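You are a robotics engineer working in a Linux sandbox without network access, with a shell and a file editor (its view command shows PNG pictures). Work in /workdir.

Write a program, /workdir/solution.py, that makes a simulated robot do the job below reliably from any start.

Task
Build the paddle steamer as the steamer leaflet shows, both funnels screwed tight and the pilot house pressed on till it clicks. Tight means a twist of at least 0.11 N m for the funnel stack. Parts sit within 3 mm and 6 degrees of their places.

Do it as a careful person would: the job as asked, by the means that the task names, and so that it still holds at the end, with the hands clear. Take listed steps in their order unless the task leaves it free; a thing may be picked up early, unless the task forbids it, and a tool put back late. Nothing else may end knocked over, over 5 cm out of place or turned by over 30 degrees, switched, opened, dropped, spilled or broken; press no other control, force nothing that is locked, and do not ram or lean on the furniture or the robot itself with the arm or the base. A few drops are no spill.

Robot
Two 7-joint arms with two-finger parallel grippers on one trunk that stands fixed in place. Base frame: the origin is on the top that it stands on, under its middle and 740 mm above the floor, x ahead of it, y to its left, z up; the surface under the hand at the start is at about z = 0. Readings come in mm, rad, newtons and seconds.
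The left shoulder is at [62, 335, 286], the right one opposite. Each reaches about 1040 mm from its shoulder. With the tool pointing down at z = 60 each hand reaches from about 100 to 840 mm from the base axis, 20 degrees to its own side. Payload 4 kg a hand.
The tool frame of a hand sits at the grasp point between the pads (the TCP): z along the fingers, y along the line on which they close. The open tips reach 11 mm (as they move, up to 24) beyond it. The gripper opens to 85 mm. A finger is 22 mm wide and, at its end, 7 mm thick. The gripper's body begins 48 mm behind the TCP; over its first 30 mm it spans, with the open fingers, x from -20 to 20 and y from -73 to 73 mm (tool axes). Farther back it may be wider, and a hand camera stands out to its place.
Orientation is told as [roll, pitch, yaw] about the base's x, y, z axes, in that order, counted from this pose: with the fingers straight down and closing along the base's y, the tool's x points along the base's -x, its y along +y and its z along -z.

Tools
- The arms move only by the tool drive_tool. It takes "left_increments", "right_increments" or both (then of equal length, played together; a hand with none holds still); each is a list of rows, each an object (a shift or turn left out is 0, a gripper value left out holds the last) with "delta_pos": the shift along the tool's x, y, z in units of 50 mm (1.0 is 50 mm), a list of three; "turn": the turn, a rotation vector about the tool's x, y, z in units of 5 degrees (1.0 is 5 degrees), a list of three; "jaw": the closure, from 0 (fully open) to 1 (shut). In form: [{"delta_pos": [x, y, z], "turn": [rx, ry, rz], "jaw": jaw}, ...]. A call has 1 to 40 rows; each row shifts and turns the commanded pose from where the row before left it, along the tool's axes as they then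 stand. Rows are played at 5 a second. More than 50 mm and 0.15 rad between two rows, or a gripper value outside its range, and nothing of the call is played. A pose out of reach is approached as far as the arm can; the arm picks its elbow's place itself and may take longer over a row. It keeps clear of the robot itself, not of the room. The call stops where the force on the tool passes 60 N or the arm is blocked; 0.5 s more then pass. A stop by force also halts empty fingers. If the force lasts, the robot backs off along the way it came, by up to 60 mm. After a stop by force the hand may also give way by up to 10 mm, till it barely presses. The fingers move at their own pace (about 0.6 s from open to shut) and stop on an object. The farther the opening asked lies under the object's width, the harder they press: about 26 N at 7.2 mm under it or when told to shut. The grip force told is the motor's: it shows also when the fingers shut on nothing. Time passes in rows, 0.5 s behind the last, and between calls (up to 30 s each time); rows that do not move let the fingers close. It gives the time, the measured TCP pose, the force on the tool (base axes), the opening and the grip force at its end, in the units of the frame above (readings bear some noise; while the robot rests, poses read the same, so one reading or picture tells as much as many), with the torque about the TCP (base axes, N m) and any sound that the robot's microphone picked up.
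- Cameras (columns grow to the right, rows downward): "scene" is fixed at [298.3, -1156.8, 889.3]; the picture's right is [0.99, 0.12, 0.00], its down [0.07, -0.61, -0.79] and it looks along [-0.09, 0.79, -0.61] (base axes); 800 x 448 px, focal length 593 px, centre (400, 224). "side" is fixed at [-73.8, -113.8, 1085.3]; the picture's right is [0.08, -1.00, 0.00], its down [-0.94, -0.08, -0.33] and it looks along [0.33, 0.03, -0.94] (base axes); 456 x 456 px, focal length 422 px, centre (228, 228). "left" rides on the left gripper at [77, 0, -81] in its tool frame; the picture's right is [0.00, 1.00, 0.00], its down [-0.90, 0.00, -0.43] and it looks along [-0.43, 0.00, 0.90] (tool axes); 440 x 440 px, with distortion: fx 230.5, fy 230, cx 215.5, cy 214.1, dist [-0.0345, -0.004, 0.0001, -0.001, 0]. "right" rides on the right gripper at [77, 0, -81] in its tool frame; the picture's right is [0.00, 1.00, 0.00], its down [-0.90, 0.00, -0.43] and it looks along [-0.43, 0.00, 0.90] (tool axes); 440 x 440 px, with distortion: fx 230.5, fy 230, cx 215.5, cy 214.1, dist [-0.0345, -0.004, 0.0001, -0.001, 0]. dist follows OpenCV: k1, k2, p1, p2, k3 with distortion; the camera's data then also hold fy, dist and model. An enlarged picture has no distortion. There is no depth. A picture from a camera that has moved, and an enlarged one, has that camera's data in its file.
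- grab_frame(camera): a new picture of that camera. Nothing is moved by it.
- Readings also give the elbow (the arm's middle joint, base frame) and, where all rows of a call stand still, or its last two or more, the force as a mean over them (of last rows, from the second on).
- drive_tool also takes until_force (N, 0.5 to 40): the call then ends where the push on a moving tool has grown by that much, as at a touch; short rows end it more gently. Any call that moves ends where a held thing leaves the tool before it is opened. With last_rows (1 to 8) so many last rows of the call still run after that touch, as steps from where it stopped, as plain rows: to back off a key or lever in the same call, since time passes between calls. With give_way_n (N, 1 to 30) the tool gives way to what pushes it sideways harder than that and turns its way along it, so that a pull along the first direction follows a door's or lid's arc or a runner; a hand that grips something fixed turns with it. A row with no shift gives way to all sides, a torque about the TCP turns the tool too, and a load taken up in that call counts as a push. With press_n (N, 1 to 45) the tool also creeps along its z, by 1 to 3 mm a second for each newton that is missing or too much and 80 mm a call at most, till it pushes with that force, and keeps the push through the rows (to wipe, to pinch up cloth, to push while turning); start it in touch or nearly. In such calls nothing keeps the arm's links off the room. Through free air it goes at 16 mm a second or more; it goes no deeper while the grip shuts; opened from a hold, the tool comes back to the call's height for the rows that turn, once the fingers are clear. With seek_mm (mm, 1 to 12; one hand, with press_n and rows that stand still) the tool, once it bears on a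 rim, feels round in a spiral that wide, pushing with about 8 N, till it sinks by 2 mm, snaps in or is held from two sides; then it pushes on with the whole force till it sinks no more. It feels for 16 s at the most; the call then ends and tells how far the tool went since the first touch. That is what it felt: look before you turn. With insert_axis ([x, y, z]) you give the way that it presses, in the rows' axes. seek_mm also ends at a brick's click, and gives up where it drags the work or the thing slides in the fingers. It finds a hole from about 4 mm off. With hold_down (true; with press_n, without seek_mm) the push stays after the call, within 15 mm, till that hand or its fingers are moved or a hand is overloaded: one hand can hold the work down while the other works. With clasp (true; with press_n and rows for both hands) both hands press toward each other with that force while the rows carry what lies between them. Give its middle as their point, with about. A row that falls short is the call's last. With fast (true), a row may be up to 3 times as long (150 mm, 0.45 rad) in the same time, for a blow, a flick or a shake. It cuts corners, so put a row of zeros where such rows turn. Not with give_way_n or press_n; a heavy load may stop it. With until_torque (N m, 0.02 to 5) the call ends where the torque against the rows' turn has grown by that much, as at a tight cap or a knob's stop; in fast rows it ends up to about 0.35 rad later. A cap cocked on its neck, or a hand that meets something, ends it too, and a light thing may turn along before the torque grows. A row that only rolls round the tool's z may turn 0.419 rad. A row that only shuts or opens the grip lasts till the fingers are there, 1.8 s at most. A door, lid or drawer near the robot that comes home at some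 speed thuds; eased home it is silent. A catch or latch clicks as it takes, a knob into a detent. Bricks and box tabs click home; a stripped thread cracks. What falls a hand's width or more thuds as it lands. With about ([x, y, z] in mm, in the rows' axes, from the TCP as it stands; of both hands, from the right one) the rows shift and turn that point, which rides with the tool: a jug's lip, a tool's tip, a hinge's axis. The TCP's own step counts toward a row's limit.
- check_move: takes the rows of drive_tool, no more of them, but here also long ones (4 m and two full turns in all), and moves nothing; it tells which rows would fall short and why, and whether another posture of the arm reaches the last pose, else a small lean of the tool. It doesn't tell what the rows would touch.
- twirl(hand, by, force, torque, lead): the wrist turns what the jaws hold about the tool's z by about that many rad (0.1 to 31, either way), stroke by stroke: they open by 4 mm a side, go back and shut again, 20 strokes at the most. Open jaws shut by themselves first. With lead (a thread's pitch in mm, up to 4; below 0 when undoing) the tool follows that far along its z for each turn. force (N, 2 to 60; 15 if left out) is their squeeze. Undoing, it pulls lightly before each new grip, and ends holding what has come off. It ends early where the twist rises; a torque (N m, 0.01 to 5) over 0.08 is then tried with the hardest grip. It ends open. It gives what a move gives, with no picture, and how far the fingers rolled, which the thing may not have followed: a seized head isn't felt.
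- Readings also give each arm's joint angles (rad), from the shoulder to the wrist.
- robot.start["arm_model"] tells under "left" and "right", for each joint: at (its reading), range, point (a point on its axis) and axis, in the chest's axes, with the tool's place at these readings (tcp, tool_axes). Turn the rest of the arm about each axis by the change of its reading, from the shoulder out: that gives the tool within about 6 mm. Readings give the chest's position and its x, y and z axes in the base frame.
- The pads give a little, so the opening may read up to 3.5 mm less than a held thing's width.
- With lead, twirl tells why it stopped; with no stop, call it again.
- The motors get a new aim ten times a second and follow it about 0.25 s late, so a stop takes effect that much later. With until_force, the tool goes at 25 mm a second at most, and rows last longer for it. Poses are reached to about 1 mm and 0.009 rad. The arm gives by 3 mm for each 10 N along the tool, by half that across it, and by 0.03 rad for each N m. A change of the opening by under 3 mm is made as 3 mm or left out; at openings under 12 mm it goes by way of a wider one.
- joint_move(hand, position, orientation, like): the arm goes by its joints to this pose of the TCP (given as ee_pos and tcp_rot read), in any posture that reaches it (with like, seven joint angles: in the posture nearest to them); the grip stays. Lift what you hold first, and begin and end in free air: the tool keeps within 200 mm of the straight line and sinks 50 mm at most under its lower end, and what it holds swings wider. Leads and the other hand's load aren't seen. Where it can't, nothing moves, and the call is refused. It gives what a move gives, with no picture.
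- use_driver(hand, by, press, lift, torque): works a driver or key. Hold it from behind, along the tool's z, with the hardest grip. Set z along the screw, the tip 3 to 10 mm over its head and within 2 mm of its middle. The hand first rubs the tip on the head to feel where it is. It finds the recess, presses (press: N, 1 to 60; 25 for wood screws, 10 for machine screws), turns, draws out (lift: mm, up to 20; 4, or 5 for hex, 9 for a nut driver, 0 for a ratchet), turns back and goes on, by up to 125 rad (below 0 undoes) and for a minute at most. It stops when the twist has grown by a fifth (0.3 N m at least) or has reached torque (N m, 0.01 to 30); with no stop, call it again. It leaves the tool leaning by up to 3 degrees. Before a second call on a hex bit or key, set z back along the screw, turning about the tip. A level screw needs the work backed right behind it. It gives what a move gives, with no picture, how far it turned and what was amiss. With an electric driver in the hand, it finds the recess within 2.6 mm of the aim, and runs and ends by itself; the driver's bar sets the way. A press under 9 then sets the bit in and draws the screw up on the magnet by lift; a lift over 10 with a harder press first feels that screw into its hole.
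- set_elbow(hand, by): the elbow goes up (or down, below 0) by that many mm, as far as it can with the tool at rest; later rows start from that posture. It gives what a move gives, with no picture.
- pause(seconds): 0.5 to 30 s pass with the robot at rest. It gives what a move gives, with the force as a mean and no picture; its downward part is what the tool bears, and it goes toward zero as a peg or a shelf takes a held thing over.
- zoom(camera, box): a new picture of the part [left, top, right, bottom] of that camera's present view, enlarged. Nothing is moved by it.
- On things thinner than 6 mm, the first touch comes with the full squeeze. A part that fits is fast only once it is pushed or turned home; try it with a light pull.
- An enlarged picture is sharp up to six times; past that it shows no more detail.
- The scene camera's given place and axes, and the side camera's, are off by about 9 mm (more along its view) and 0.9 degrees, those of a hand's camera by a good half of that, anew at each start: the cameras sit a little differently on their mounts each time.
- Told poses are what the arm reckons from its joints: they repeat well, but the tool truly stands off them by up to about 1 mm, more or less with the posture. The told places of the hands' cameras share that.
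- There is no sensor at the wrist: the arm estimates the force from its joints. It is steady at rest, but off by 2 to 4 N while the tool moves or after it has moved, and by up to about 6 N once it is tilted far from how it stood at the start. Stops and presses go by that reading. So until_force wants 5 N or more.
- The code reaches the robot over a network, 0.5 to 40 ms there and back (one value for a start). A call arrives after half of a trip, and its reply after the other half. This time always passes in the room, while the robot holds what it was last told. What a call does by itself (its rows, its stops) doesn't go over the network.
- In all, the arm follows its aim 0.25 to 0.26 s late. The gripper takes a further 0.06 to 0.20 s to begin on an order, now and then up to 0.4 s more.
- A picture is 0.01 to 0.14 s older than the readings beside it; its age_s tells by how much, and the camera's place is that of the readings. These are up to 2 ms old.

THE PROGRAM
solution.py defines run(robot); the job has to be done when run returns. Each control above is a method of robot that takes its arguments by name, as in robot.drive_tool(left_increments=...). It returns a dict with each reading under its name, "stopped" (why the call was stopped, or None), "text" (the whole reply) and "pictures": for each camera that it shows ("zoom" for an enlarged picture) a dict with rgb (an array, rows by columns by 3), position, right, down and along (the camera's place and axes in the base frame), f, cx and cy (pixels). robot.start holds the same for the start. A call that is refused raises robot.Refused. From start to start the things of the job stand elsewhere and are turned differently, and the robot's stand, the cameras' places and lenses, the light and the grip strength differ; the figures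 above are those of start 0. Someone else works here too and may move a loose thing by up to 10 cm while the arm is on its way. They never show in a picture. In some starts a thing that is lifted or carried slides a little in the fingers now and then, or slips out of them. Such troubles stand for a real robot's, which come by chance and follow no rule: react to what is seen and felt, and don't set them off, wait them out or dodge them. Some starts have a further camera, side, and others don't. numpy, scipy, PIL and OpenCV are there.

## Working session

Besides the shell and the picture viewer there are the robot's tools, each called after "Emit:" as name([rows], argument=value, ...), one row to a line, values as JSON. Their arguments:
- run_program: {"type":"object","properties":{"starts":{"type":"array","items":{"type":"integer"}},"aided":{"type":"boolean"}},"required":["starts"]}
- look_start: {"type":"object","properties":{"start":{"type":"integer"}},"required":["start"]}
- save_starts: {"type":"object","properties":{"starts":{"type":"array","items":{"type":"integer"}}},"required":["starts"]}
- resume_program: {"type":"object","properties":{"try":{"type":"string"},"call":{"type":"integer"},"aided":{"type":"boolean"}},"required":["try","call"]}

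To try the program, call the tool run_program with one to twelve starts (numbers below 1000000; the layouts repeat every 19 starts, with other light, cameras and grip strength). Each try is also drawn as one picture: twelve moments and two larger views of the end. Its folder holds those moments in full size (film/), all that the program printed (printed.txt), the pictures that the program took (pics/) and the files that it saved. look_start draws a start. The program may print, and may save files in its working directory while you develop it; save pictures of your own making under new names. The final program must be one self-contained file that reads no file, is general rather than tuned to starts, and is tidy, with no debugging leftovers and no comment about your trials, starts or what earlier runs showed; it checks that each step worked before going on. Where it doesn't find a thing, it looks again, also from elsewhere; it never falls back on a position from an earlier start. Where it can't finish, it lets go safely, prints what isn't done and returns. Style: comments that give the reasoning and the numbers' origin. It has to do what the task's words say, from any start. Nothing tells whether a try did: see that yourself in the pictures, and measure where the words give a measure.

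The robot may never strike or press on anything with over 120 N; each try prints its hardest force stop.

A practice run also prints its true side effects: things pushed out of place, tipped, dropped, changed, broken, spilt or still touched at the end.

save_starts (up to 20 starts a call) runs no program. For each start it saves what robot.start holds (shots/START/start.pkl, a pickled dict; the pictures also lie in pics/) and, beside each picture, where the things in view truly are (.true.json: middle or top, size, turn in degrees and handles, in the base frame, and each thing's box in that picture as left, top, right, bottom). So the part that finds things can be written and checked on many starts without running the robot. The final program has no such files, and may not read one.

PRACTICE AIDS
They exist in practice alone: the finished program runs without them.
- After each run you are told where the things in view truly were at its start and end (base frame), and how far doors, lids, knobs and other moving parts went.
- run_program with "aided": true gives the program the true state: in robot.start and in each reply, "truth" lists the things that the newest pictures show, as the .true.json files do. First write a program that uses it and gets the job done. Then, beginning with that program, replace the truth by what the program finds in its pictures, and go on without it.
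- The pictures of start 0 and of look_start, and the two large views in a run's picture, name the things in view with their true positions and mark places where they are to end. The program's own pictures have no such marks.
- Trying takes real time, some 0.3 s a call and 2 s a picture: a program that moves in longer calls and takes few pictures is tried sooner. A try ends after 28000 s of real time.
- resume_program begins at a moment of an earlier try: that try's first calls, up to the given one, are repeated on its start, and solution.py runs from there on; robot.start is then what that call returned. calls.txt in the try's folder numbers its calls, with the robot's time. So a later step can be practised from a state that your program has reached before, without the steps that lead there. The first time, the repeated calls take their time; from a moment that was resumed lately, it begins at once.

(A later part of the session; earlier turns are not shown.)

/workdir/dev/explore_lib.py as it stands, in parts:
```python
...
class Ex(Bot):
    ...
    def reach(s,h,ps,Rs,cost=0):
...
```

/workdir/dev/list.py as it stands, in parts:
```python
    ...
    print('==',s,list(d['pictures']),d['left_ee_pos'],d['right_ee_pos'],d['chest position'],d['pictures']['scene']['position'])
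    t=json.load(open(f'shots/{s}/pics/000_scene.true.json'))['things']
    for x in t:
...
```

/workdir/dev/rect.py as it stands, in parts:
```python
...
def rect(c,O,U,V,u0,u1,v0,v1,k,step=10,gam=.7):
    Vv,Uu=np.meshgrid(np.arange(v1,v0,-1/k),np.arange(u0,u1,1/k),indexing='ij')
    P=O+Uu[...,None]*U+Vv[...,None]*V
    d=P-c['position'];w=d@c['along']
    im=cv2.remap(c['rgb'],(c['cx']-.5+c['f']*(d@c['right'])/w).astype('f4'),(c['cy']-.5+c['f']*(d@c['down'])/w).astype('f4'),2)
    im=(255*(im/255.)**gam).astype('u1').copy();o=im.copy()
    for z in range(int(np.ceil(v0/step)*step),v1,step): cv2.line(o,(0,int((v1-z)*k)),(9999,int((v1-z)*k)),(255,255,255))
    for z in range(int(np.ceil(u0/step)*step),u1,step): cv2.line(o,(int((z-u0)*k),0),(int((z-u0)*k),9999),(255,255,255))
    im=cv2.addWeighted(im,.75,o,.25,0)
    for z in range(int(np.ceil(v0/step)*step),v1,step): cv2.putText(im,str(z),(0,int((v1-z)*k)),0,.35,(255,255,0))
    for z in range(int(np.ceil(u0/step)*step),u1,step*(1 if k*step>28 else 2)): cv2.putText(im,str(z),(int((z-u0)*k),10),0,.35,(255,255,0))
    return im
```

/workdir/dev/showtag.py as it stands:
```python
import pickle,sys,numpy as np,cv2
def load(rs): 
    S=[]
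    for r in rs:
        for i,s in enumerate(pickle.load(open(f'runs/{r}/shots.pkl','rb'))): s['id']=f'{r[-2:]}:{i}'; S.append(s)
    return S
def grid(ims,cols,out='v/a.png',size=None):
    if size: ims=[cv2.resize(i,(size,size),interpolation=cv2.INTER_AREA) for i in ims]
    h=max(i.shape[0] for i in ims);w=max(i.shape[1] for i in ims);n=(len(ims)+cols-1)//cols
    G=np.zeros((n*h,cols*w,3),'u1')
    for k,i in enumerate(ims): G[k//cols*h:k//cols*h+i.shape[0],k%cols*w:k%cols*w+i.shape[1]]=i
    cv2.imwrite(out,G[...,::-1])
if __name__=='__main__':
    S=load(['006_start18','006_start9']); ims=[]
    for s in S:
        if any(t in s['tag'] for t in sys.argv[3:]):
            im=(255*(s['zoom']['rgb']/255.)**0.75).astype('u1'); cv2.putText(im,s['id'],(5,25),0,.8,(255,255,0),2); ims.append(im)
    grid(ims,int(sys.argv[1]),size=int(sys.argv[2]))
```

View /workdir/v/a.png

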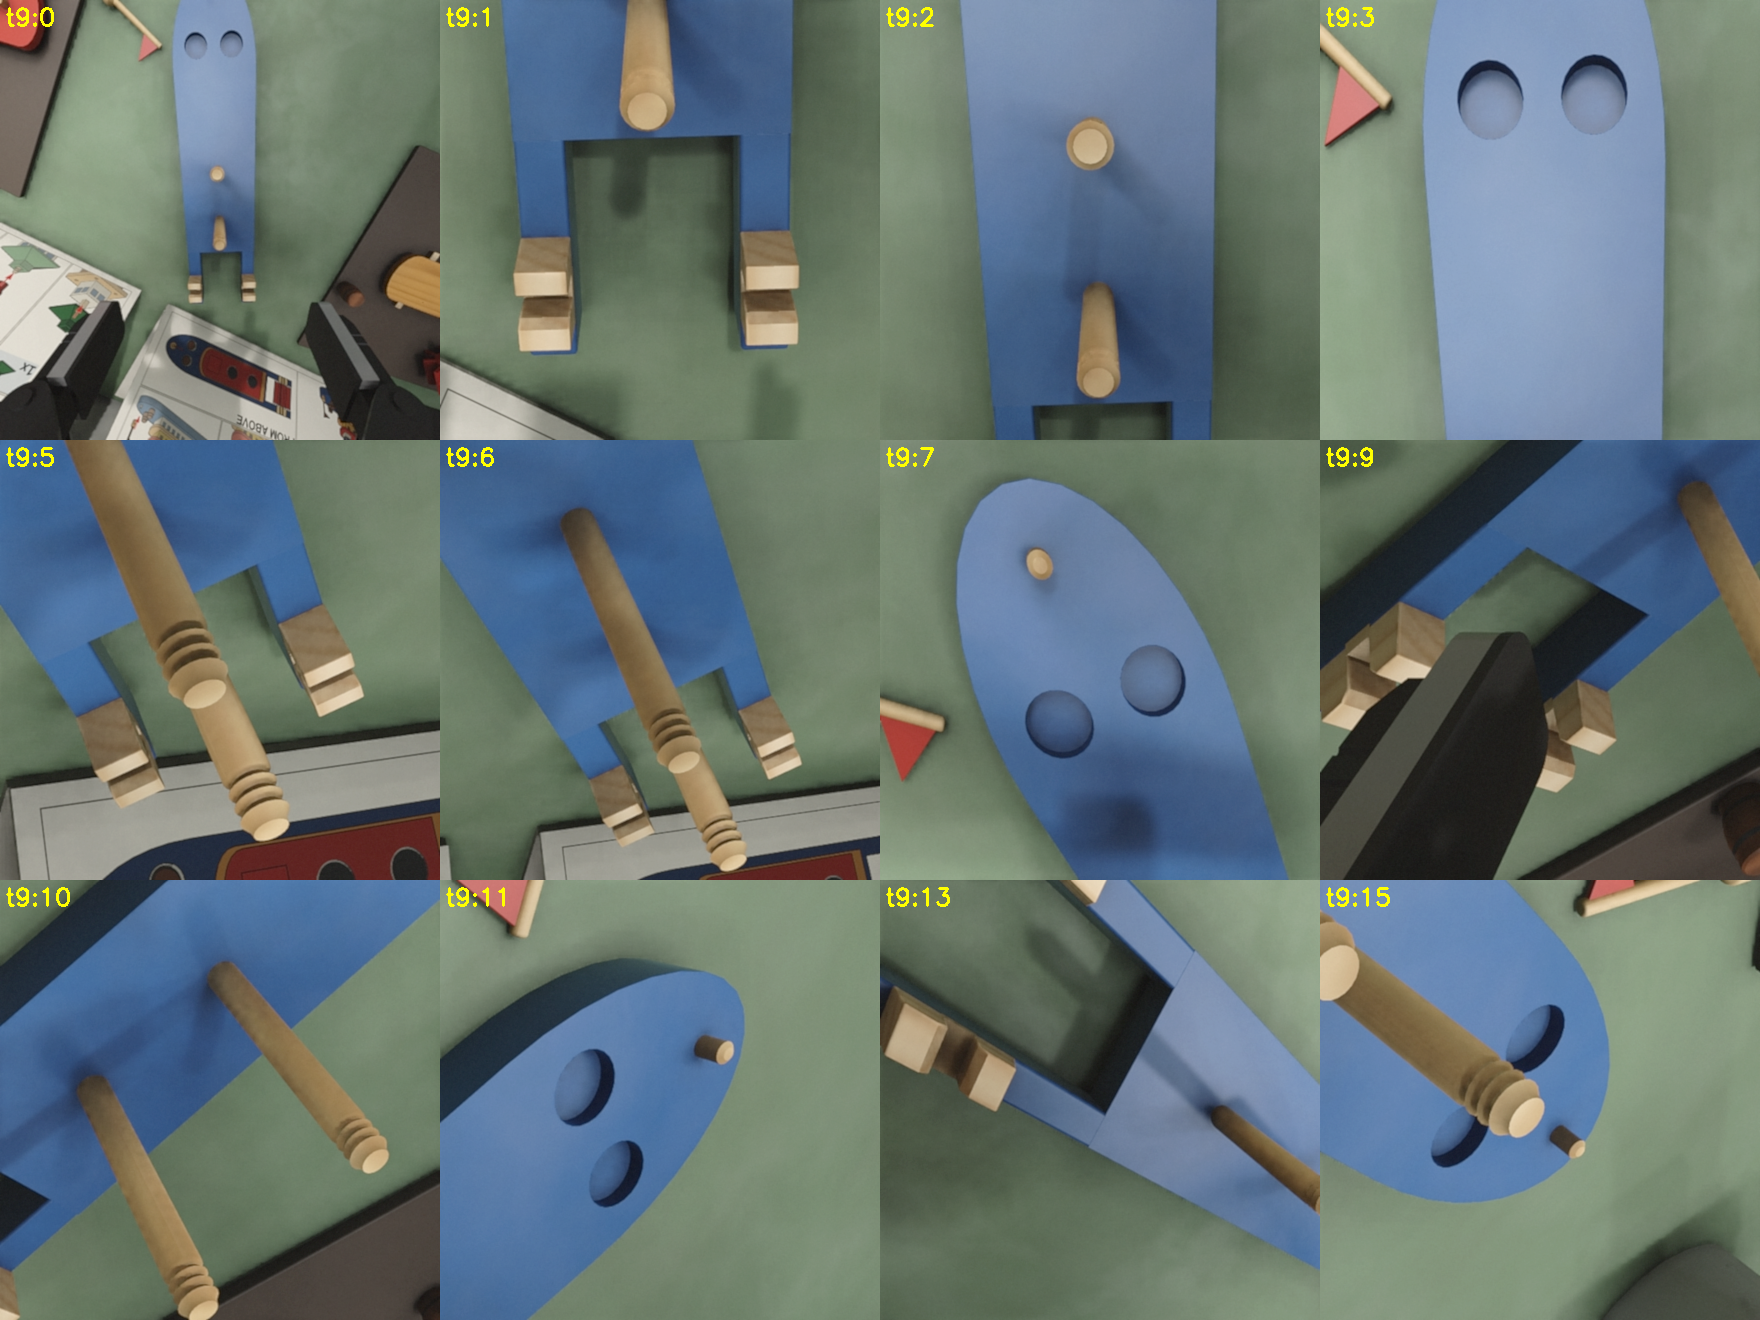

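```bash
cd /workdir; mkdir -p src; cat > src/a_geometry.py <<'E'
import itertools

import cv2
import numpy as np
from scipy import ndimage
from scipy.spatial.transform import Rotation

X, Y, Z = np.eye(3)
rad = np.radians


# ----------------------------------------------------------------------------------------------
# Geometry. Lengths are in mm; a pose is a 4 x 4 matrix, and most helpers take stacks of them.
# ----------------------------------------------------------------------------------------------

def norm(v):
    return np.linalg.norm(v, axis=-1)


def unit(v):
    return v / np.maximum(norm(v), 1e-9)[..., None]


def wrap(angle):
    return (angle + np.pi) % (2 * np.pi) - np.pi


def rot(axis, angle):
    """Rotation matrices about one axis."""
    k = np.cross(np.eye(3), unit(np.asarray(axis, float)))
    angle = np.asarray(angle, float)[..., None, None]
    return np.eye(3) + np.sin(angle) * k + (1 - np.cos(angle)) * (k @ k)


def pose(position=(0, 0, 0), axes=np.eye(3)):
    position, axes = np.asarray(position, float), np.asarray(axes, float)
    out = np.zeros(np.broadcast_shapes(position.shape[:-1], axes.shape[:-2]) + (4, 4))
    out[..., :3, :3], out[..., :3, 3], out[..., 3, 3] = axes, position, 1
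    return out


def inverse(T):
    return np.linalg.inv(T)


def apply(T, points):
    return points @ np.swapaxes(T[..., :3, :3], -1, -2) + T[..., None, :3, 3]


def shifted(T, offset):
    return pose(offset) @ T


def nudged(T, step):
    """T moved by step[:3] and turned about its own origin by the rotation vector step[3:]."""
    return pose(T[..., :3, 3] + step[..., :3], Rotation.from_rotvec(step[..., 3:]).as_matrix() @ T[..., :3, :3])


def difference(A, B):
    """The step that nudges B onto A."""
    turn = Rotation.from_matrix(A[..., :3, :3] @ np.swapaxes(B[..., :3, :3], -1, -2)).as_rotvec()
    return np.concatenate([A[..., :3, 3] - B[..., :3, 3], turn], -1)


def swing(a, b):
    """The smallest rotation that turns the direction a onto b."""
    axis = np.cross(a, b)
    return rot(axis if norm(axis) > 1e-6 else np.cross(a, [0.6, 0.8, 0.1]), np.arctan2(norm(axis), np.dot(a, b)))


def degrees_between(a, b):
    return np.degrees(np.arccos(np.clip(np.sum(unit(a) * unit(b), -1), -1, 1)))


class Solids:
    """A set of boxes and (elliptic) cylinders, for clearances and for lines of sight."""

    def __init__(self, poses=(), halves=(), round_=()):
        self.poses = np.reshape(np.array(poses, float), (-1, 4, 4))
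        self.halves = np.reshape(np.array(halves, float), (-1, 3))
        self.round = np.array(round_, bool)

    def __add__(self, other):
        return Solids(np.concatenate([self.poses, other.poses]), np.concatenate([self.halves, other.halves]),
                      np.concatenate([self.round, other.round]))

    def at(self, T):
        return Solids(T @ self.poses, self.halves, self.round)

    def only(self, keep):
        return Solids(self.poses[keep], self.halves[keep], self.round[keep])

    def local(self, points):
        """The points in each solid's own frame: (..., solids, 3)."""
        axes = self.poses[:, :3, :3]
        flat = points @ axes.transpose(1, 0, 2).reshape(3, -1)
        return flat.reshape(points.shape[:-1] + (len(axes), 3)) - np.einsum('si,sij->sj', self.poses[:, :3, 3], axes)

    def distances(self, points):
        """Signed distance of each point from each solid."""
        p = np.abs(self.local(points))
        x, y, z = np.moveaxis(p - self.halves, -1, 0)
        a, b = self.halves[:, 0], self.halves[:, 1]
        u, v = p[..., 0] / a, p[..., 1] / b + 1e-9
        size = np.hypot(u, v)
        side = np.where(self.round, size * (size - 1) / np.hypot(u / a, v / b),
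                        np.hypot(np.maximum(x, 0), np.maximum(y, 0)) + np.minimum(np.maximum(x, y), 0))
        return np.hypot(np.maximum(side, 0), np.maximum(z, 0)) + np.minimum(np.maximum(side, z), 0)

    def clearance(self, points, radii=0.0, reach=40.0):
        """For each ball its distance from the nearest solid, counted up to reach."""
        flat = points.reshape(-1, 3)
        radii = np.broadcast_to(radii, points.shape[:-1]).ravel()
        best = np.full(len(flat), float(reach))
        extents = np.einsum('sij,sj->si', np.abs(self.poses[:, :3, :3]), self.halves) + reach
        low, high = (flat - radii[:, None]).T.copy(), (flat + radii[:, None]).T.copy()
        for k, (centre, extent) in enumerate(zip(self.poses[:, :3, 3], extents)):
            near = np.flatnonzero(low[2] < centre[2] + extent[2])
            for i in (0, 1):
                near = near[(low[i, near] < centre[i] + extent[i]) & (high[i, near] > centre[i] - extent[i])]
            if len(near):
                best[near] = np.minimum(best[near], self.only([k]).distances(flat[near])[:, 0] - radii[near])
        return best.reshape(points.shape[:-1])

    def hide(self, eye, points, shrink=0.0):
        """Which of the points cannot be seen from the eye."""
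        halves = self.halves - shrink
        keep = (halves > 0).all(1)
        solids, halves = self.only(keep), halves[keep]
        start = solids.local(points) / halves
        way = solids.local(eye) / halves - start + 1e-9
        t0, t1 = (-1 - start) / way, (1 - start) / way
        enter, leave = np.minimum(t0, t1), np.maximum(t0, t1)
        a = (way[..., :2] ** 2).sum(-1)
        b = (way[..., :2] * start[..., :2]).sum(-1)
        root = np.sqrt(np.maximum(b * b - a * ((start[..., :2] ** 2).sum(-1) - 1), 0))
        enter = np.maximum(enter.max(-1), np.where(solids.round, (-b - root) / a, 0))
        leave = np.minimum(leave.min(-1), np.where(solids.round, (-b + root) / a, 1))
        return (np.maximum(enter, 0) < np.minimum(leave, 1)).any(-1)


def block(low, high, round_=False):
    low, high = np.array(low, float), np.array(high, float)
    return Solids(pose((low + high) / 2), (high - low) / 2, [round_])


def rod(a, b, radius):
    return Solids(pose((a + b) / 2, swing(Z, unit(b - a))), [radius, radius, norm(b - a) / 2], [True])

E
cat > src/b_shape.py <<'E'

# ----------------------------------------------------------------------------------------------
# Shapes. A part is a list of pieces; its edges and its coloured surface follow from that list.
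# ----------------------------------------------------------------------------------------------

class Piece:
    """A box or a cylinder that runs along its own z from z0 to z1. taper scales its top face.
    A piece of paint (a window, the mouth of a hole) shows in pictures but is not in the way."""

    def __init__(self, colour, x, y, z0, z1, half_x, half_y, round_, taper=(1, 1), axes=np.eye(3), paint=False):
        self.colour, self.round, self.paint = colour, round_, paint
        self.pose = pose(axes=axes) @ pose([x, y, (z0 + z1) / 2])
        self.half = np.array([half_x, half_y, (z1 - z0) / 2], float)
        self.taper = np.array(taper, float)

    def section(self, z):
        return self.half[:2] * (1 + (self.taper - 1) * (z[..., None] / self.half[2] + 1) / 2)

    def contains(self, points):
        p = apply(inverse(self.pose), points)
        uv = np.abs(p[:, :2]) / np.maximum(self.section(p[:, 2]), 1e-6)
        return (np.abs(p[:, 2]) < self.half[2]) & ((norm(uv) if self.round else uv.max(1)) < 1)

    def wall(self, uv, outward, z):
        """Points and normals of the side wall, at the places uv of the unit outline."""
        size = np.maximum(self.section(z), 1e-3)
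        flat = unit(outward / size)
        slope = (flat * uv * self.half[:2] * (self.taper - 1)).sum(-1) / (2 * self.half[2])
        return np.c_[uv * size, z], unit(np.c_[flat, -slope])

    def outline(self, step):
        """Places round the unit outline, their outward directions and their spacing in mm."""
        if self.round:
            count = max(12, 4 * round(np.pi * self.half[:2].mean() / 2 / step))
            angle = (np.arange(count) + 0.5) * 2 * np.pi / count
            uv = np.c_[np.cos(angle), np.sin(angle)]
            return uv, uv, norm(uv[:, ::-1] * self.half[:2]) * 2 * np.pi / count
        rows = []
        for axis, sign in itertools.product((0, 1), (-1, 1)):
            along = spread(1, step / self.half[1 - axis])
            outward = sign * np.eye(2)[axis]
            rows += [(*(outward + t * np.eye(2)[1 - axis]), *outward, 2 * self.half[1 - axis] / len(along))
                     for t in along]
        rows = np.array(rows)
        return rows[:, :2], rows[:, 2:4], rows[:, 4]

    def edges(self, step):
        """Rows of (point, the normals of the two faces that meet there)."""
        uv, outward, _ = self.outline(step)
        rows = []
        for sign in (-1, 1):
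            points, normals = self.wall(uv, outward, np.full(len(uv), sign * self.half[2]))
            rows.append(np.stack([points, normals, np.tile(sign * Z, (len(uv), 1))], 1))
        if not self.round:
            z = spread(self.half[2], step)
            for corner in itertools.product((-1, 1), (-1, 1)):
                uv = np.tile(corner, (len(z), 1))
                points, first = self.wall(uv, uv * [1, 0], z)
                rows.append(np.stack([points, first, self.wall(uv, uv * [0, 1], z)[1]], 1))
        rows = np.concatenate(rows) @ self.pose[:3, :3].T
        rows[:, 0] += self.pose[:3, 3]
        return rows

    def surface(self, step):
        """Points, normals and areas that cover the piece."""
        uv, outward, length = self.outline(step)
        levels = spread(self.half[2], step)
        rows = [np.c_[np.hstack(self.wall(uv, outward, np.full(len(uv), z))), length * 2 * self.half[2] / len(levels)]
                for z in levels]
        for sign in (-1, 1):
            size = self.section(np.array(sign * self.half[2]))
            xy = np.array(list(itertools.product(spread(size[0], step), spread(size[1], step))))
            area = 4 * size.prod() / len(xy)
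            xy = xy[norm(xy / np.maximum(size, 1e-6)) < (1 if self.round else 2)]
            rows.append(np.c_[xy, np.tile([sign * self.half[2], 0, 0, sign, area], (len(xy), 1))])
        rows = np.concatenate(rows)
        return apply(self.pose, rows[:, :3]), rows[:, 3:6] @ self.pose[:3, :3].T, rows[:, 6]


def spread(half, step):
    """The middles of equal cells, about step long, that fill the range from -half to half."""
    count = max(1, round(2 * half / step))
    return ((np.arange(count) + 0.5) / count * 2 - 1) * half


def box(colour, x0, x1, y0, y1, z0, z1, **more):
    return Piece(colour, (x0 + x1) / 2, (y0 + y1) / 2, z0, z1, abs(x1 - x0) / 2, abs(y1 - y0) / 2, False, **more)


def turned(colour, profile, x=0, y=0, **more):
    """A part off the lathe, from its (z, radius) profile."""
    return [Piece(colour, x, y, z0, z1, r0, r0, True, (r1 / r0, r1 / r0), **more)
            for (z0, r0), (z1, r1) in zip(profile, profile[1:]) if z1 > z0]


class Shape:
    """What the cameras can see of a part, and what is in the way of the hand."""

    def __init__(self, pieces, step):
        self.pieces, self.step = pieces, step
        bodies = [p for p in pieces if not p.paint]
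        self.solids = Solids([p.pose for p in bodies], [p.half * [*np.maximum(p.taper, 1), 1] for p in bodies],
                             [p.round for p in bodies])
        self.core = Solids(self.solids.poses, [p.half * [*np.minimum(p.taper, 1), 1] for p in bodies],
                           self.solids.round)
        edges, skin = [], []
        for piece in pieces:
            rows = piece.edges(step)
            p, a, b = rows[:, 0], 0.2 * rows[:, 1], 0.2 * rows[:, 2]
            # No edge shows where a face runs on into another piece of the same colour.
            alike = [other for other in pieces if other is not piece and other.colour == piece.colour]
            seam = self.inside(p + 0.5 * a - 2 * b, alike) | self.inside(p + 0.5 * b - 2 * a, alike)
            rows = rows[~seam & ~self.inside(p + a + b, bodies) if piece.paint else ~seam]
            edges.append((rows, np.full(len(rows), piece.colour)))
            points, normals, areas = piece.surface(2 * step)
            bare = ~self.inside(points + 0.03 * normals, [other for other in pieces if other is not piece])
            skin.append((points[bare], normals[bare], areas[bare], np.full(bare.sum(), piece.colour)))
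        self.edges, self.edge_colours = map(np.concatenate, zip(*edges))
        self.points, self.normals, self.areas, self.colours = map(np.concatenate, zip(*skin))
        self.corners = self.edges[:, 0]
        self.middle = (self.corners.min(0) + self.corners.max(0)) / 2
        self.radius = norm(self.corners - self.middle).max()
        limbs = [(piece.pose, z, piece.section(z)[0], piece.half[0] * (piece.taper[0] - 1) / (2 * piece.half[2]),
                  piece.colour) for piece in bodies if piece.round and piece.half[0] == piece.half[1]
                 for z in spread(piece.half[2], step)]
        self.limbs = [np.array(column) for column in zip(*limbs)]

    @staticmethod
    def inside(points, pieces):
        return np.any([np.zeros(len(points), bool)] + [piece.contains(points) for piece in pieces], 0)

    def contour(self, eye):
        """The edges that face an eye (in the part's frame): points, tangents, outward directions
        (zero for a crease between two visible faces) and colours."""
        points, first, second = np.moveaxis(self.edges, 1, 0)
        sight = unit(eye - points)
        facing = np.stack([(first * sight).sum(1), (second * sight).sum(1)])
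        outward = (first + second) * (facing.min(0) < 0)[:, None]
        keep = facing.max(0) > 0.12
        out = [[points[keep]], [unit(np.cross(first, second))[keep]], [outward[keep]], [self.edge_colours[keep]]]
        if self.limbs:
            # The outline of a turned piece lies where its normal is square to the line of sight.
            poses, z, radius, slope, colours = self.limbs
            local = np.einsum('nij,ni->nj', poses[:, :3, :3], eye - poses[:, :3, 3])
            cosine = (radius - slope * (z - local[:, 2])) / np.maximum(norm(local[:, :2]), 1e-6)
            keep = np.abs(cosine) < 0.9
            for sign in (-1, 1):
                angle = np.arctan2(local[:, 1], local[:, 0]) + sign * np.arccos(np.clip(cosine, -1, 1))
                radial = np.c_[np.cos(angle), np.sin(angle), 0 * angle]
                rows = np.stack([radial * radius[:, None] + z[:, None] * Z, unit(radial * slope[:, None] + Z), radial])
                rows = np.einsum('nij,knj->kni', poses[:, :3, :3], rows)
                rows[0] += poses[:, :3, 3]
                for target, column in zip(out, [*rows, colours]):
                    target.append(column[keep])
        points, tangents, outward, colours = map(np.concatenate, out)
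        seen = ~self.core.hide(eye, points, 0.25)
        return points[seen], tangents[seen], outward[seen], colours[seen]

E
cat > dev/meas_models.py <<'E'
GREEN,BOARD,BLUE,WHITE,WOOD,ORANGE,YELLOW,RED,BROWN,BLACK,PANE,HOLE=range(12)
ALONG_Y=rot(X,-np.pi/2)   # z -> y
def holes(xs,r,h): return [p for x in xs for z in (0,h) for p in turned(HOLE,[(z-.05,r),(z+.05,r)],x,paint=True)]
def panes(xs,hw,y,z0,z1): return [box(PANE,x-hw,x+hw,s*y-.05,s*y+.05,z0,z1,paint=True) for x in xs for s in (-1,1)]
def m_hull(H=22,slot=-88,inner=24,bow0=85,p0=-55,p1=-5,pr=5,ptop=108,pch=2.5,ptr=3.5,sx=108,sy=16,sr=10.3,gx=142,gr=3,gh=9,gch=1.5,gtr=2,ax=-133,fl=15,fi=4,fh=14,fy0=25,fy1=38,fth=19,ft0=7,ft1=13,W=38):
    P=[box(BLUE,slot,bow0,-W,W,0,H),Piece(BLUE,bow0,0,0,H,160-bow0,W,True)]
    for s in (-1,1):
        P+=[box(BLUE,-160,slot,s*inner,s*W,0,H)]+turned(HOLE,[(H-.05,sr),(H+.05,sr)],sx,s*sy,paint=True)
        for k in (-1,1): P+=[Piece(WOOD,ax+k*(fi+fl)/2,s*(fy0+fy1)/2,H,H+fth,(fl-fi)/2,(fy1-fy0)/2,False,taper=((ft1-ft0)/(fl-fi),1))]
    for x in (p0,p1): P+=turned(WOOD,[(H,pr),(ptop-pch,pr),(ptop,ptr)],x)
    return P+turned(WOOD,[(H,gr),(H+gh-gch,gr),(H+gh,gtr)],gx),3
def m_saloon(x0=-70,W=26,H=30,h0=-50,h1=0,hr=5.5,w0=-55,wd=22,ww=6,z0=12,z1=23,L=140):
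    return [box(WHITE,x0,x0+L,-W,W,0,H)]+holes((h0,h1),hr,H)+panes(w0+wd*np.arange(6),ww,W,z0,z1),3
def m_berth(x0=-62,W=21,H=26,h0=-47,h1=3,hr=5.5,w0=-48,wd=24,ww=6,z0=9,z1=19,L=124):
    return [box(YELLOW,x0,x0+L,-W,W,0,H)]+holes((h0,h1),hr,H)+panes(w0+wd*np.arange(5),ww,W,z0,z1),3
def m_deck(W=30,H=8,h0=-55,h1=-5,hr=5.5,e=24,x1=82.5):
    return [box(ORANGE,-82.5,x1-e,-W,W,0,H),Piece(ORANGE,x1-e,0,0,H,e,W,True)]+holes((h0,h1),hr,H),3
def m_roof(W=28,H=8,h0=-52,h1=-2,hr=5.5,e=22,x1=75,gx=46,gr=4,gh=9,gch=1.5,gtr=2.7):
    return [box(RED,-75,x1-e,-W,W,0,H),Piece(RED,x1-e,0,0,H,e,W,True)]+holes((h0,h1),hr,H)+turned(WOOD,[(H,gr),(H+gh-gch,gr),(H+gh,gtr)],gx),3
def m_wheel(R=25,t=2,w=22,hub=11,ar=3.5,al=38,atr=2.7):
    P=turned(RED,[(-w,hub),(w,hub)],axes=ALONG_Y)+turned(WOOD,[(-al,atr),(-al+1,ar),(-w,ar)],axes=ALONG_Y)+turned(WOOD,[(w,ar),(al-1,ar),(al,atr)],axes=ALONG_Y)
    return P+[box(RED,-R,R,-w,w,-t,t,axes=rot(Y,rad(22.5+45*k))) for k in range(4)],2
def m_barrel(re=8.3,r1=9.3,h0=6,h1=8.3,r2=10.3,r3=10.7,rm=11,rh0=10.4,rh1=10.8,z1=14):
    return turned(BROWN,[(-15,re),(-z1,r1),(-h1,r2)])+turned(BLACK,[(-h1,rh0),(-h0,rh1)])+turned(BROWN,[(-h0,r3),(0,rm),(h0,r3)])+turned(BLACK,[(h0,rh1),(h1,rh0)])+turned(BROWN,[(h1,r2),(z1,r1),(15,re)]),1.5
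def m_funnel(r=11,b0=35,b1=41,rb=11.1,f0=45,f1=49,rc=13,f2=52,rt=12,H=53,hr=5.3):
    return turned(BLACK,[(0,r),(b0,r)])+turned(RED,[(b0,rb),(b1,rb)])+turned(BLACK,[(b1,r),(f0,r),(f1,rc),(f2,rc),(H,rt)])+turned(HOLE,[(-.05,hr),(.05,hr)],paint=True),1.5
def m_house(w=13,h=26,W=15,H=30,ww=9,z0=13,z1=22,hr=4.3):
    P=[box(WHITE,-w,w,-w,w,0,h),box(RED,-W,W,-W,W,h,H)]+turned(HOLE,[(-.05,hr),(.05,hr)],paint=True)
    return P+[box(PANE,-ww,ww,w-.05,w+.05,z0,z1,paint=True,axes=rot(Z,k*np.pi/2)) for k in range(4)],1.5
def m_flag(r=7,h=16,h2=18,r2=4,pr=3,H=70,f0=52,f1=68,fl=24,t=1,hr=3.4,ptr=2.4):
    return turned(WOOD,[(0,r),(h,r),(h2,r2),(h2,pr),(H-1,pr),(H,ptr)])+[box(RED,f0,f1,-t,t,pr,fl,taper=(0.02,1),axes=rot(Y,-np.pi/2))]+turned(HOLE,[(-.05,hr),(.05,hr)],paint=True),1.5
E
cat > dev/meas.py <<'E'
import sys,pickle,inspect;sys.path.insert(0,'dev')
for f in ('src/a_geometry.py','src/b_shape.py','dev/meas_models.py'): exec(open(f).read())
from showtag import grid
np.set_printoptions(precision=2,suppress=True,linewidth=200)
OFF=0.5
class V:
    def __init__(s,sh):
        c=sh['zoom'];s.rgb=c['rgb'];s.f=c['f'];s.c=np.array([c['cx'],c['cy']])-OFF;s.hand=sh['hand'];s.tag=sh['tag'];s.gap=sh['gap']
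        s.told=pose(c['position'],Rotation.from_matrix(np.c_[c['right'],c['down'],c['along']]).as_matrix());s.tool=pose(*sh['pose']);s.q=np.array(sh['q'])
        s.key=(s.hand,*np.round(s.q,1)); s.img=cv2.GaussianBlur(s.rgb.astype('f4'),(0,0),.8)@np.array([[.33,.33,.33],[.9,-.9,0],[.45,.45,-.9]],'f4').T
    def proj(s,T,P):
        p=apply(inverse(T),P);return p[:,:2]/p[:,2:]*s.f+s.c,p
def fingers(tool,g):
    return sum((block([-15,min(s*(g/2-3),s*80),-90],[15,max(s*(g/2-3),s*80),14]) for s in (-1,1)),block([-25,-50,-100],[25,50,-45])).at(tool)
def search(v,Tc,sh,T,span,extra=None):
    P,t,o,col=sh.contour(apply(inverse(T),Tc[None,:3,3])[0]);Pw=apply(T,P);tw=t@T[:3,:3].T
    u,p=v.proj(Tc,Pw);d=v.proj(Tc,Pw+.1*tw)[0]-u;ok=(p[:,2]>30)&(u>6).all(1)&(u<434).all(1)&(norm(d)*p[:,2]/v.f>.03)&~fingers(v.tool,v.gap).hide(Tc[:3,3],Pw)
    P,Pw,u,p,d=P[ok],Pw[ok],u[ok],p[ok],unit(d[ok]);n=d[:,::-1]*[1,-1];mm=p[:,2]/v.f
    if len(P)<3: return None
    L=int(max(3,span/np.median(mm)));k=np.arange(-L-2,L+3)
    xy=(u[:,None,None]+k[:,None,None]*n[:,None,None]+np.array([-2,0,2])[:,None]*d[:,None,None]).reshape(len(u),-1,2).astype('f4')
    pr=cv2.remap(v.img,xy,None,cv2.INTER_LINEAR,borderMode=cv2.BORDER_REPLICATE).reshape(len(u),len(k),3,3).mean(2)
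    g=norm(pr[:,2:]-pr[:,:-2]);c=g[:,1:-1];pk=(c>=g[:,2:])&(c>g[:,:-2]);sc=np.minimum(c,25)*pk*np.exp(-.5*(k[2:-2]/(.6*L))**2)
    i=sc.argmax(1);r=np.arange(len(u));a,b,cc=g[r,i],g[r,i+1],g[r,i+2];off=k[2:-2][i]+.5*(a-cc)/np.minimum(a-2*b+cc,-1e-6)*pk[r,i]
    w=np.clip((b-3)/10,0,1)*pk[r,i]
    G=np.c_[n,-(n*p[:,:2]/p[:,2:]).sum(1)]
    return dict(P=P,Pw=Pw,p=p,G=G,Gw=G@Tc[:3,:3].T,r=off*mm,w=w,u=u,m=u+off[:,None]*n,mm=mm,idx=ok)
def bundle(objs,views,cam,sta,spans,free_cam=True,sig=(.4,.001),verbose=False):
    keys=sorted({v.key for o in objs for v in o['views']});hands=['left','right']
    for k in keys: sta.setdefault(k,np.zeros(6))
    n=6*(len(objs)+2+len(keys))
    for span in spans:
        H=np.zeros((n,n));b=np.zeros(n)
        for i,o in enumerate(objs):
            rs=[]
            for v in o['views']:
                Tc=campose(v,cam,sta);m=search(v,Tc,o['shape'],o['T'],span)
                if m is None: continue
                Jo=np.c_[m['Gw'],np.cross(m['Pw']-o['T'][:3,3],m['Gw'])];Jc=-np.c_[m['G'],np.cross(m['p'],m['G'])]
                Js=-np.c_[m['Gw'],np.cross(m['Pw']-v.tool[:3,3],m['Gw'])]
                J=np.c_[Jo,Jc,Js];s=max(.15,span/4);w=m['w']/(1+(m['r']/s)**2)/(.3**2+(m['mm']*.7)**2+s*s)
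                ix=np.r_[6*i+np.arange(6),6*(len(objs)+hands.index(v.hand))+np.arange(6),6*(len(objs)+2+keys.index(v.key))+np.arange(6)]
                H[np.ix_(ix,ix)]+=J.T@(J*w[:,None]);b[ix]+=J.T@(w*m['r']);rs.append(np.abs(m['r'][m['w']>.5]))
            H[6*i:6*i+6,6*i:6*i+6]+=np.diag([1e-2]*3+[10]*3);o['med']=np.median(np.concatenate(rs))
        for j,h in enumerate(hands):
            a=6*(len(objs)+j);W=1/np.array([5]*3+[.01]*3)**2;H[a:a+6,a:a+6]+=np.diag(W)*(1 if free_cam else 1e9);b[a:a+6]-=W*cam[h]
        for j,k in enumerate(keys):
            a=6*(len(objs)+2+j);W=1/np.repeat(sig,3)**2;H[a:a+6,a:a+6]+=np.diag(W);b[a:a+6]-=W*sta[k]
        x=np.linalg.solve(H,b).reshape(-1,6)
        for i,o in enumerate(objs): o['T']=nudged(o['T'],x[i])
        for j,h in enumerate(hands): cam[h]=cam[h]+x[len(objs)+j]
        for j,k in enumerate(keys): sta[k]=sta[k]+x[len(objs)+2+j]
        if verbose: print(span,[round(o['med'],2) for o in objs],cam['left']*[1,1,1,57,57,57],cam['right']*[1,1,1,57,57,57])
def campose(v,cam,sta):
    return nudged(v.tool,sta.get(v.key,np.zeros(6)))@inverse(v.tool)@v.told@nudged(np.eye(4),cam[v.hand])
def draw(v,cam,sta,o,span=1,k=1):
    im=cv2.resize((255*(v.rgb/255.)**.75).astype('u1'),None,fx=k,fy=k,interpolation=2);m=search(v,campose(v,cam,sta),o['shape'],o['T'],span)
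    if m:
        for u in m['u']: cv2.circle(im,tuple(int(x) for x in ((u+.5)*k-.5)*16),18,(0,255,255),-1,cv2.LINE_AA,4)
    return im
MODELS={'steamer hull':m_hull,'saloon block':m_saloon,'promenade deck':m_deck,'berth block':m_berth,'steamer roof':m_roof,'paddle wheel':m_wheel,'toy barrel':m_barrel,'toy flagstaff':m_flag,'funnel stack':m_funnel,'pilot house':m_house}
def loadrun(s):
    import json
    S=pickle.load(open(f'runs/006_start{s}/shots.pkl','rb'));T=json.load(open(f'shots/{s}/pics/000_scene.true.json'))['things'];objs=[];VV=[V(x) for x in S]
    for t in T:
        if t['name'] not in MODELS: continue
        sh=Shape(*MODELS[t['name']]());c=np.array(t['centre']);R=rot(Z,rad(t['yaw']));vs=[]
        for v in VV:
            if v.tag==t['name'] or ('hull' in v.tag and 'hull' in t['name']):
                u,_=v.proj(v.told,c[None])
                if 'hull' in v.tag or np.abs(u-220).max()<90: vs.append(v)
        objs.append(dict(name=t['name'],shape=sh,T=pose(c-R@sh.middle,R),views=vs,truth=t))
    return objs
E
cat > dev/m1.py <<'E'
exec(open('dev/meas.py').read())
objs=loadrun(9);cam={'left':np.zeros(6),'right':np.zeros(6)};sta={}
big=[o for o in objs if o['name'] in('steamer hull','saloon block','promenade deck','berth block','steamer roof')]
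bundle(big,None,cam,sta,[10,8,8,6,6,4,4,3,3,2,2,1.5,1,1],verbose=True,sig=(.1,.0003))
for o in big: print(o['name'],apply(o['T'],o['shape'].middle[None]),Rotation.from_matrix(o['T'][:3,:3]).as_euler('xyz',degrees=True),o['truth']['centre'],o['truth']['yaw'])
h=big[0];grid([draw(h['views'][i],cam,sta,h) for i in (1,2,3,6,7,10,11,13)],4)
E
time python3 dev/m1.py
```

```text
10 [np.float64(3.08), np.float64(3.52), np.float64(4.86), np.float64(1.47), np.float64(2.24)] [-0.73 -3.53  0.48 -0.4   0.34 -0.11] [ 1.58  1.56  2.31  0.   -0.14  0.1 ]
8 [np.float64(1.6), np.float64(2.55), np.float64(2.35), np.float64(0.6), np.float64(0.93)] [-1.19 -5.94  1.57 -0.61  0.55 -0.24] [ 1.75  1.59  3.69 -0.13 -0.06  0.11]
8 [np.float64(1.13), np.float64(1.16), np.float64(0.58), np.float64(0.26), np.float64(0.45)] [-1.15 -6.86  3.12 -0.53  0.54 -0.28] [ 1.68  1.63  4.3  -0.18 -0.01  0.16]
6 [np.float64(0.92), np.float64(0.75), np.float64(0.55), np.float64(0.32), np.float64(0.34)] [-0.76 -6.76  4.55 -0.3   0.42 -0.3 ] [ 1.46  1.63  4.6  -0.2   0.04  0.21]
6 [np.float64(0.79), np.float64(0.61), np.float64(0.48), np.float64(0.31), np.float64(0.29)] [-0.29 -6.35  5.88 -0.01  0.27 -0.33] [ 1.4   1.67  4.69 -0.22  0.05  0.24]
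4 [np.float64(0.64), np.float64(0.42), np.float64(0.34), np.float64(0.3), np.float64(0.3)] [ 0.14 -6.    6.92  0.21  0.12 -0.37] [ 1.23  1.72  4.69 -0.22  0.09  0.25]
4 [np.float64(0.55), np.float64(0.26), np.float64(0.22), np.float64(0.26), np.float64(0.24)] [ 0.62 -5.52  7.62  0.43 -0.05 -0.37] [ 1.23  1.76  4.65 -0.23  0.07  0.28]
3 [np.float64(0.46), np.float64(0.19), np.float64(0.15), np.float64(0.26), np.float64(0.25)] [ 0.84 -5.4   8.07  0.52 -0.12 -0.38] [ 1.16  1.78  4.62 -0.23  0.09  0.28]
3 [np.float64(0.42), np.float64(0.14), np.float64(0.11), np.float64(0.23), np.float64(0.2)] [ 1.   -5.29  8.39  0.59 -0.17 -0.38] [ 1.13  1.8   4.6  -0.23  0.1   0.29]
2 [np.float64(0.38), np.float64(0.1), np.float64(0.09), np.float64(0.22), np.float64(0.19)] [ 1.13 -5.2   8.67  0.65 -0.2  -0.39] [ 1.    1.86  4.57 -0.21  0.13  0.29]
2 [np.float64(0.35), np.float64(0.08), np.float64(0.07), np.float64(0.17), np.float64(0.15)] [ 1.3  -5.08  8.85  0.72 -0.26 -0.4 ] [ 0.94  1.88  4.55 -0.21  0.15  0.29]
1.5 [np.float64(0.31), np.float64(0.08), np.float64(0.06), np.float64(0.16), np.float64(0.14)] [ 1.41 -5.03  8.96  0.75 -0.29 -0.4 ] [ 0.87  1.91  4.53 -0.21  0.17  0.29]
1 [np.float64(0.27), np.float64(0.06), np.float64(0.05), np.float64(0.12), np.float64(0.13)] [ 1.46 -5.    9.01  0.77 -0.31 -0.42] [ 0.78  1.93  4.51 -0.21  0.19  0.28]
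1 [np.float64(0.26), np.float64(0.05), np.float64(0.05), np.float64(0.1), np.float64(0.12)] [ 1.5  -4.98  9.04  0.78 -0.32 -0.43] [ 0.72  1.96  4.5  -0.21  0.2   0.27]
steamer hull [[323.17 146.2   55.88]] [  -0.13   -0.07 -148.05] [324.0, 147.0, 54.0] -148.0
saloon block [[178.24 513.52  23.85]] [ 0.28 -0.   17.28] [177.0, 514.0, 24.0] 17.0
promenade deck [[314.4  465.33  21.77]] [ -0.14   0.02 -81.44] [313.0, 466.0, 21.0] -82.0
berth block [[ 186.25 -126.02   21.82]] [0.08 0.04 2.72] [186.0, -127.0, 22.0] 2.0
steamer roof [[ 307.39 -123.07   25.92]] [ -0.    -0.08 104.52] [308.0, -125.0, 26.0] 104.0
real	0m3.781s
user	0m3.446s
sys	0m0.397s
```

View /workdir/v/a.png

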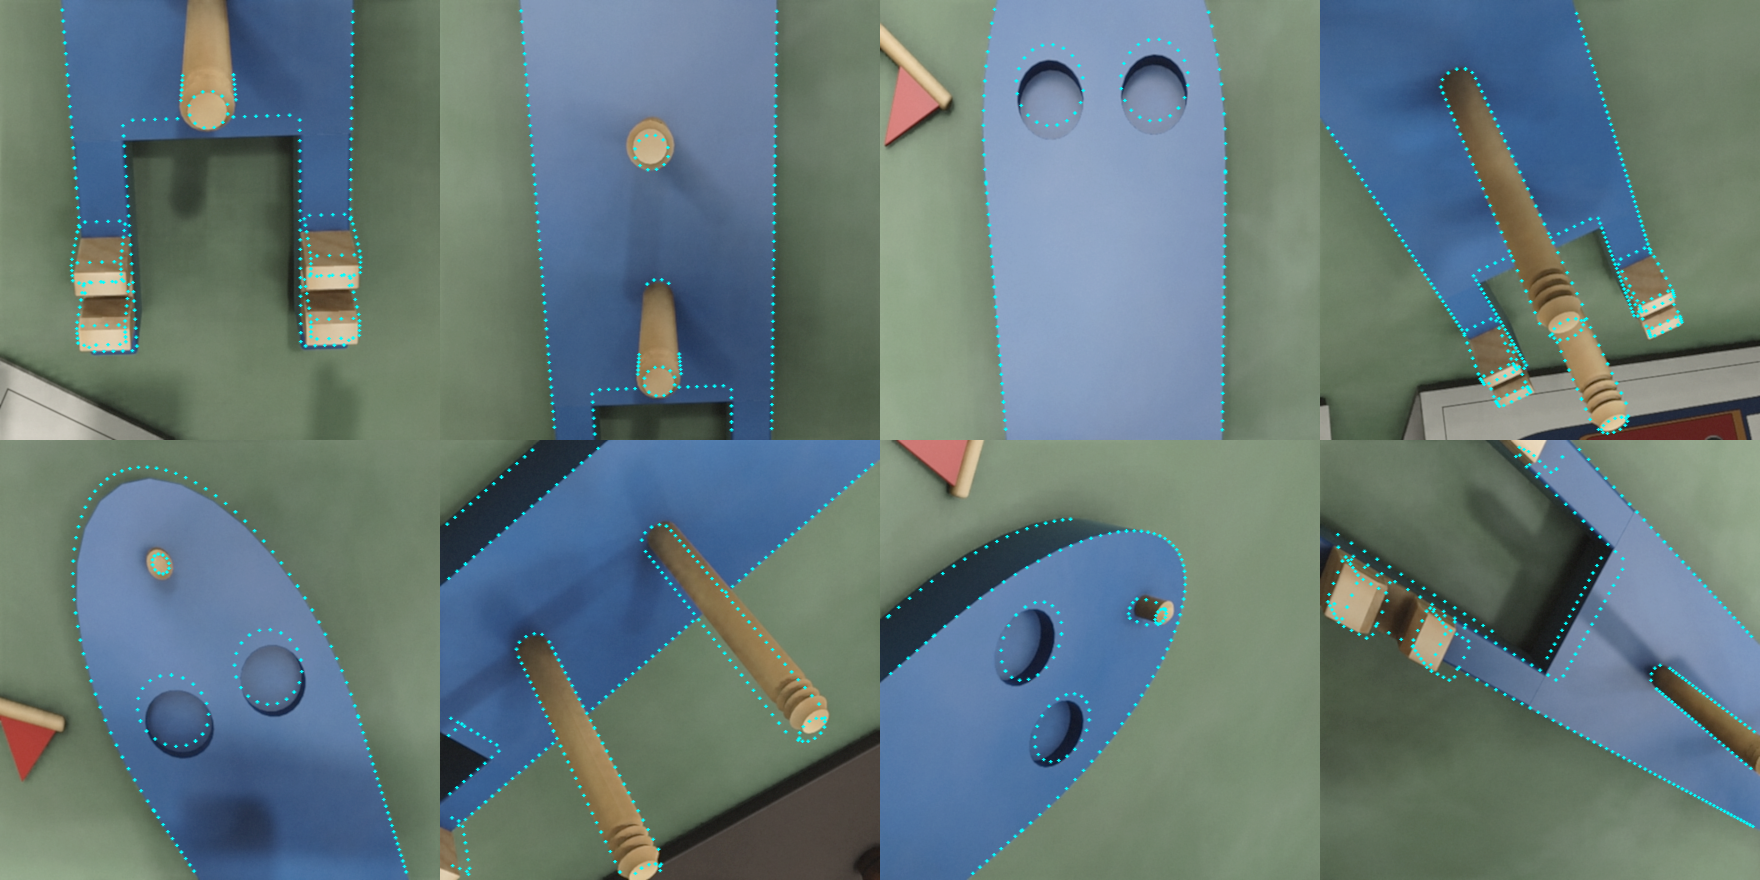

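```bash
cd /workdir; cat >> dev/meas.py <<'E'
from scipy.spatial import cKDTree
def defaults(f): return {k:float(p.default) for k,p in inspect.signature(f).parameters.items()}
def fitparams(f,par,items,span,fixed=()):
    names=[k for k in par if k not in fixed];sh=Shape(*f(**par));sp=[Shape(*f(**{**par,k:par[k]+.05})) for k in names]
    n=len(names)+6*len(items);H=np.zeros((n,n));b=np.zeros(n)
    for i,(o,cam,sta) in enumerate(items):
        for v in o['views']:
            Tc=campose(v,cam,sta);m=search(v,Tc,sh,o['T'],span)
            if m is None: continue
            eye=apply(inverse(o['T']),Tc[None,:3,3])[0];Go=m['Gw']@o['T'][:3,:3];J=np.zeros((len(Go),n))
            for k,s2 in enumerate(sp):
                P2=s2.contour(eye)[0];d,j=cKDTree(P2).query(m['P']);J[:,k]=((P2[j]-m['P'])*Go).sum(1)/.05*(d<.3)
            a=len(names)+6*i;J[:,a:a+6]=np.c_[m['Gw'],np.cross(m['Pw']-o['T'][:3,3],m['Gw'])]
            s=max(.15,span/4);w=m['w']/(1+(m['r']/s)**2)/(.3**2+(m['mm']*.7)**2+s*s);H+=J.T@(J*w[:,None]);b+=J.T@(w*m['r'])
    H+=np.eye(n)*1.;x=np.linalg.solve(H,b)
    for k,nm in enumerate(names): par[nm]+=np.clip(1.3*x[k],-span,span)
    sh=Shape(*f(**par))
    for i,(o,_,_) in enumerate(items): o['T']=nudged(o['T'],x[len(names)+6*i:][:6]);o['shape']=sh
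E
sed -i 's/def m_hull(H=22,slot=-88,inner=24,bow0=85,p0=-55,p1=-5,/def m_hull(H=22,slot=-90,inner=25,bow0=88,p0=-55,p1=-5,/; s/sx=108,sy=16/sx=105,sy=16/; s/gx=142,/gx=144,/; s/ax=-133,fl=15/ax=-134,fl=14/' dev/meas_models.py
cat > dev/m2.py <<'E'
exec(open('dev/meas.py').read())
R={}
BIG=('steamer hull','saloon block','promenade deck','berth block','steamer roof')
for s in (9,18):
    objs=loadrun(s);cam={'left':np.zeros(6),'right':np.zeros(6)};sta={}
    big=[o for o in objs if o['name'] in BIG]
    bundle(big,None,cam,sta,[10,8,8,6,6,6,4,4,4,3,3,2,2],sig=(.1,.0003));R[s]=(objs,big,cam,sta)
PAR={n:defaults(MODELS[n]) for n in MODELS}
for span in (4,3,3,2,2,1.5,1.5,1,1):
    for n in BIG:
        fitparams(MODELS[n],PAR[n],[(o,c,st) for (ob,big,c,st) in R.values() for o in big if o['name']==n],span,fixed=('x0','x1','L'))
    for ob,big,c,st in R.values(): bundle(big,None,c,st,[span,span],sig=(.3,.0007))
for n in BIG: print(n,{k:round(float(v),2) for k,v in PAR[n].items()})
for ob,big,c,st in R.values():
    print({k:v*[1,1,1,57,57,57] for k,v in c.items()});print('sta rms',np.std(list(st.values()),0)*[1,1,1,57,57,57])
    for o in big: print(o['name'],round(o['med'],3),apply(o['T'],o['shape'].middle[None]),Rotation.from_matrix(o['T'][:3,:3]).as_euler('xyz',degrees=True),o['truth']['centre'],o['truth']['yaw'])
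pickle.dump((PAR,{s:([o['T'] for o in r[0]],r[2],r[3]) for s,r in R.items()}),open('dev/m2.pkl','wb'))
ob,big,cam,sta=R[9];h=big[0]
grid([draw(h['views'][i],cam,sta,h) for i in (1,3,5,7,9,10,13,15)]+[draw(big[i]['views'][j],cam,sta,big[i]) for i,j in ((1,2),(2,0),(3,2),(4,0))],4)
E
time python3 dev/m2.py
```

```text
steamer hull {'H': 23.58, 'slot': -92.32, 'inner': 24.27, 'bow0': 87.39, 'p0': -54.17, 'p1': -2.1, 'pr': 4.96, 'ptop': 108.13, 'pch': 3.44, 'ptr': 3.47, 'sx': 106.02, 'sy': 16.0, 'sr': 10.14, 'gx': 144.12, 'gr': 2.89, 'gh': 8.81, 'gch': 0.79, 'gtr': 2.99, 'ax': -135.35, 'fl': 13.75, 'fi': 3.54, 'fh': 14.0, 'fy0': 24.03, 'fy1': 38.01, 'fth': 17.01, 'ft0': 6.63, 'ft1': 13.37, 'W': 38.05}
saloon block {'x0': -70.0, 'W': 25.94, 'H': 29.48, 'h0': -47.03, 'h1': 5.02, 'hr': 5.4, 'w0': -55.12, 'wd': 22.06, 'ww': 6.01, 'z0': 12.47, 'z1': 24.53, 'L': 140.0}
promenade deck {'W': 30.07, 'H': 7.97, 'h0': -49.43, 'h1': -7.54, 'hr': 5.15, 'e': 18.38, 'x1': 82.5}
berth block {'x0': -62.0, 'W': 21.0, 'H': 25.55, 'h0': -46.01, 'h1': 6.04, 'hr': 5.35, 'w0': -48.08, 'wd': 24.07, 'ww': 5.52, 'z0': 10.49, 'z1': 20.65, 'L': 124.0}
steamer roof {'W': 28.11, 'H': 7.92, 'h0': -50.95, 'h1': 1.05, 'hr': 5.11, 'e': 17.2, 'x1': 75.0, 'gx': 47.04, 'gr': 3.92, 'gh': 7.69, 'gch': 0.06, 'gtr': 3.98}
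{'left': array([ 1.97, -5.44,  9.  ,  0.74, -0.54, -0.29]), 'right': array([ 1.21,  1.98,  4.49, -0.14,  0.12,  0.41])}
sta rms [0.58 0.39 0.21 0.02 0.01 0.01]
steamer hull 0.073 [[324.   146.68  54.26]] [  -0.08   -0.05 -148.23] [324.0, 147.0, 54.0] -148.0
saloon block 0.036 [[178.06 513.52  24.  ]] [ 0.1   0.05 17.13] [177.0, 514.0, 24.0] 17.0
promenade deck 0.038 [[314.25 465.48  21.32]] [ -0.22   0.07 -81.67] [313.0, 466.0, 21.0] -82.0
berth block 0.03 [[ 185.96 -125.87   21.93]] [0.03 0.02 2.56] [186.0, -127.0, 22.0] 2.0
steamer roof 0.028 [[ 307.49 -123.73   24.86]] [  0.03  -0.08 104.36] [308.0, -125.0, 26.0] 104.0
{'left': array([-0.95, -1.42, -5.43, -0.37, -0.08, -0.07]), 'right': array([ 0.11,  3.79,  2.97, -0.26, -0.5 ,  0.29])}
sta rms [0.22 0.42 0.18 0.01 0.01 0.01]
steamer hull 0.076 [[275.84 140.47  53.37]] [  0.01  -0.02 -28.91] [275.0, 140.0, 54.0] -29.0
saloon block 0.026 [[216.92 596.62  23.48]] [ -0.07   0.   157.45] [216.0, 595.0, 24.0] 157.0
promenade deck 0.023 [[326.68 494.27  20.68]] [ -0.07  -0.02 -96.87] [326.0, 493.0, 21.0] -97.0
berth block 0.032 [[ 209.62 -285.3    21.08]] [-0.03  0.02 63.98] [210.0, -285.0, 22.0] 64.0
steamer roof 0.033 [[ 322.84 -279.59   21.24]] [  2.33   5.15 -67.73] [323.0, -279.0, 23.0] -68.0
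real	1m3.480s
user	1m7.730s
sys	0m0.520s
```

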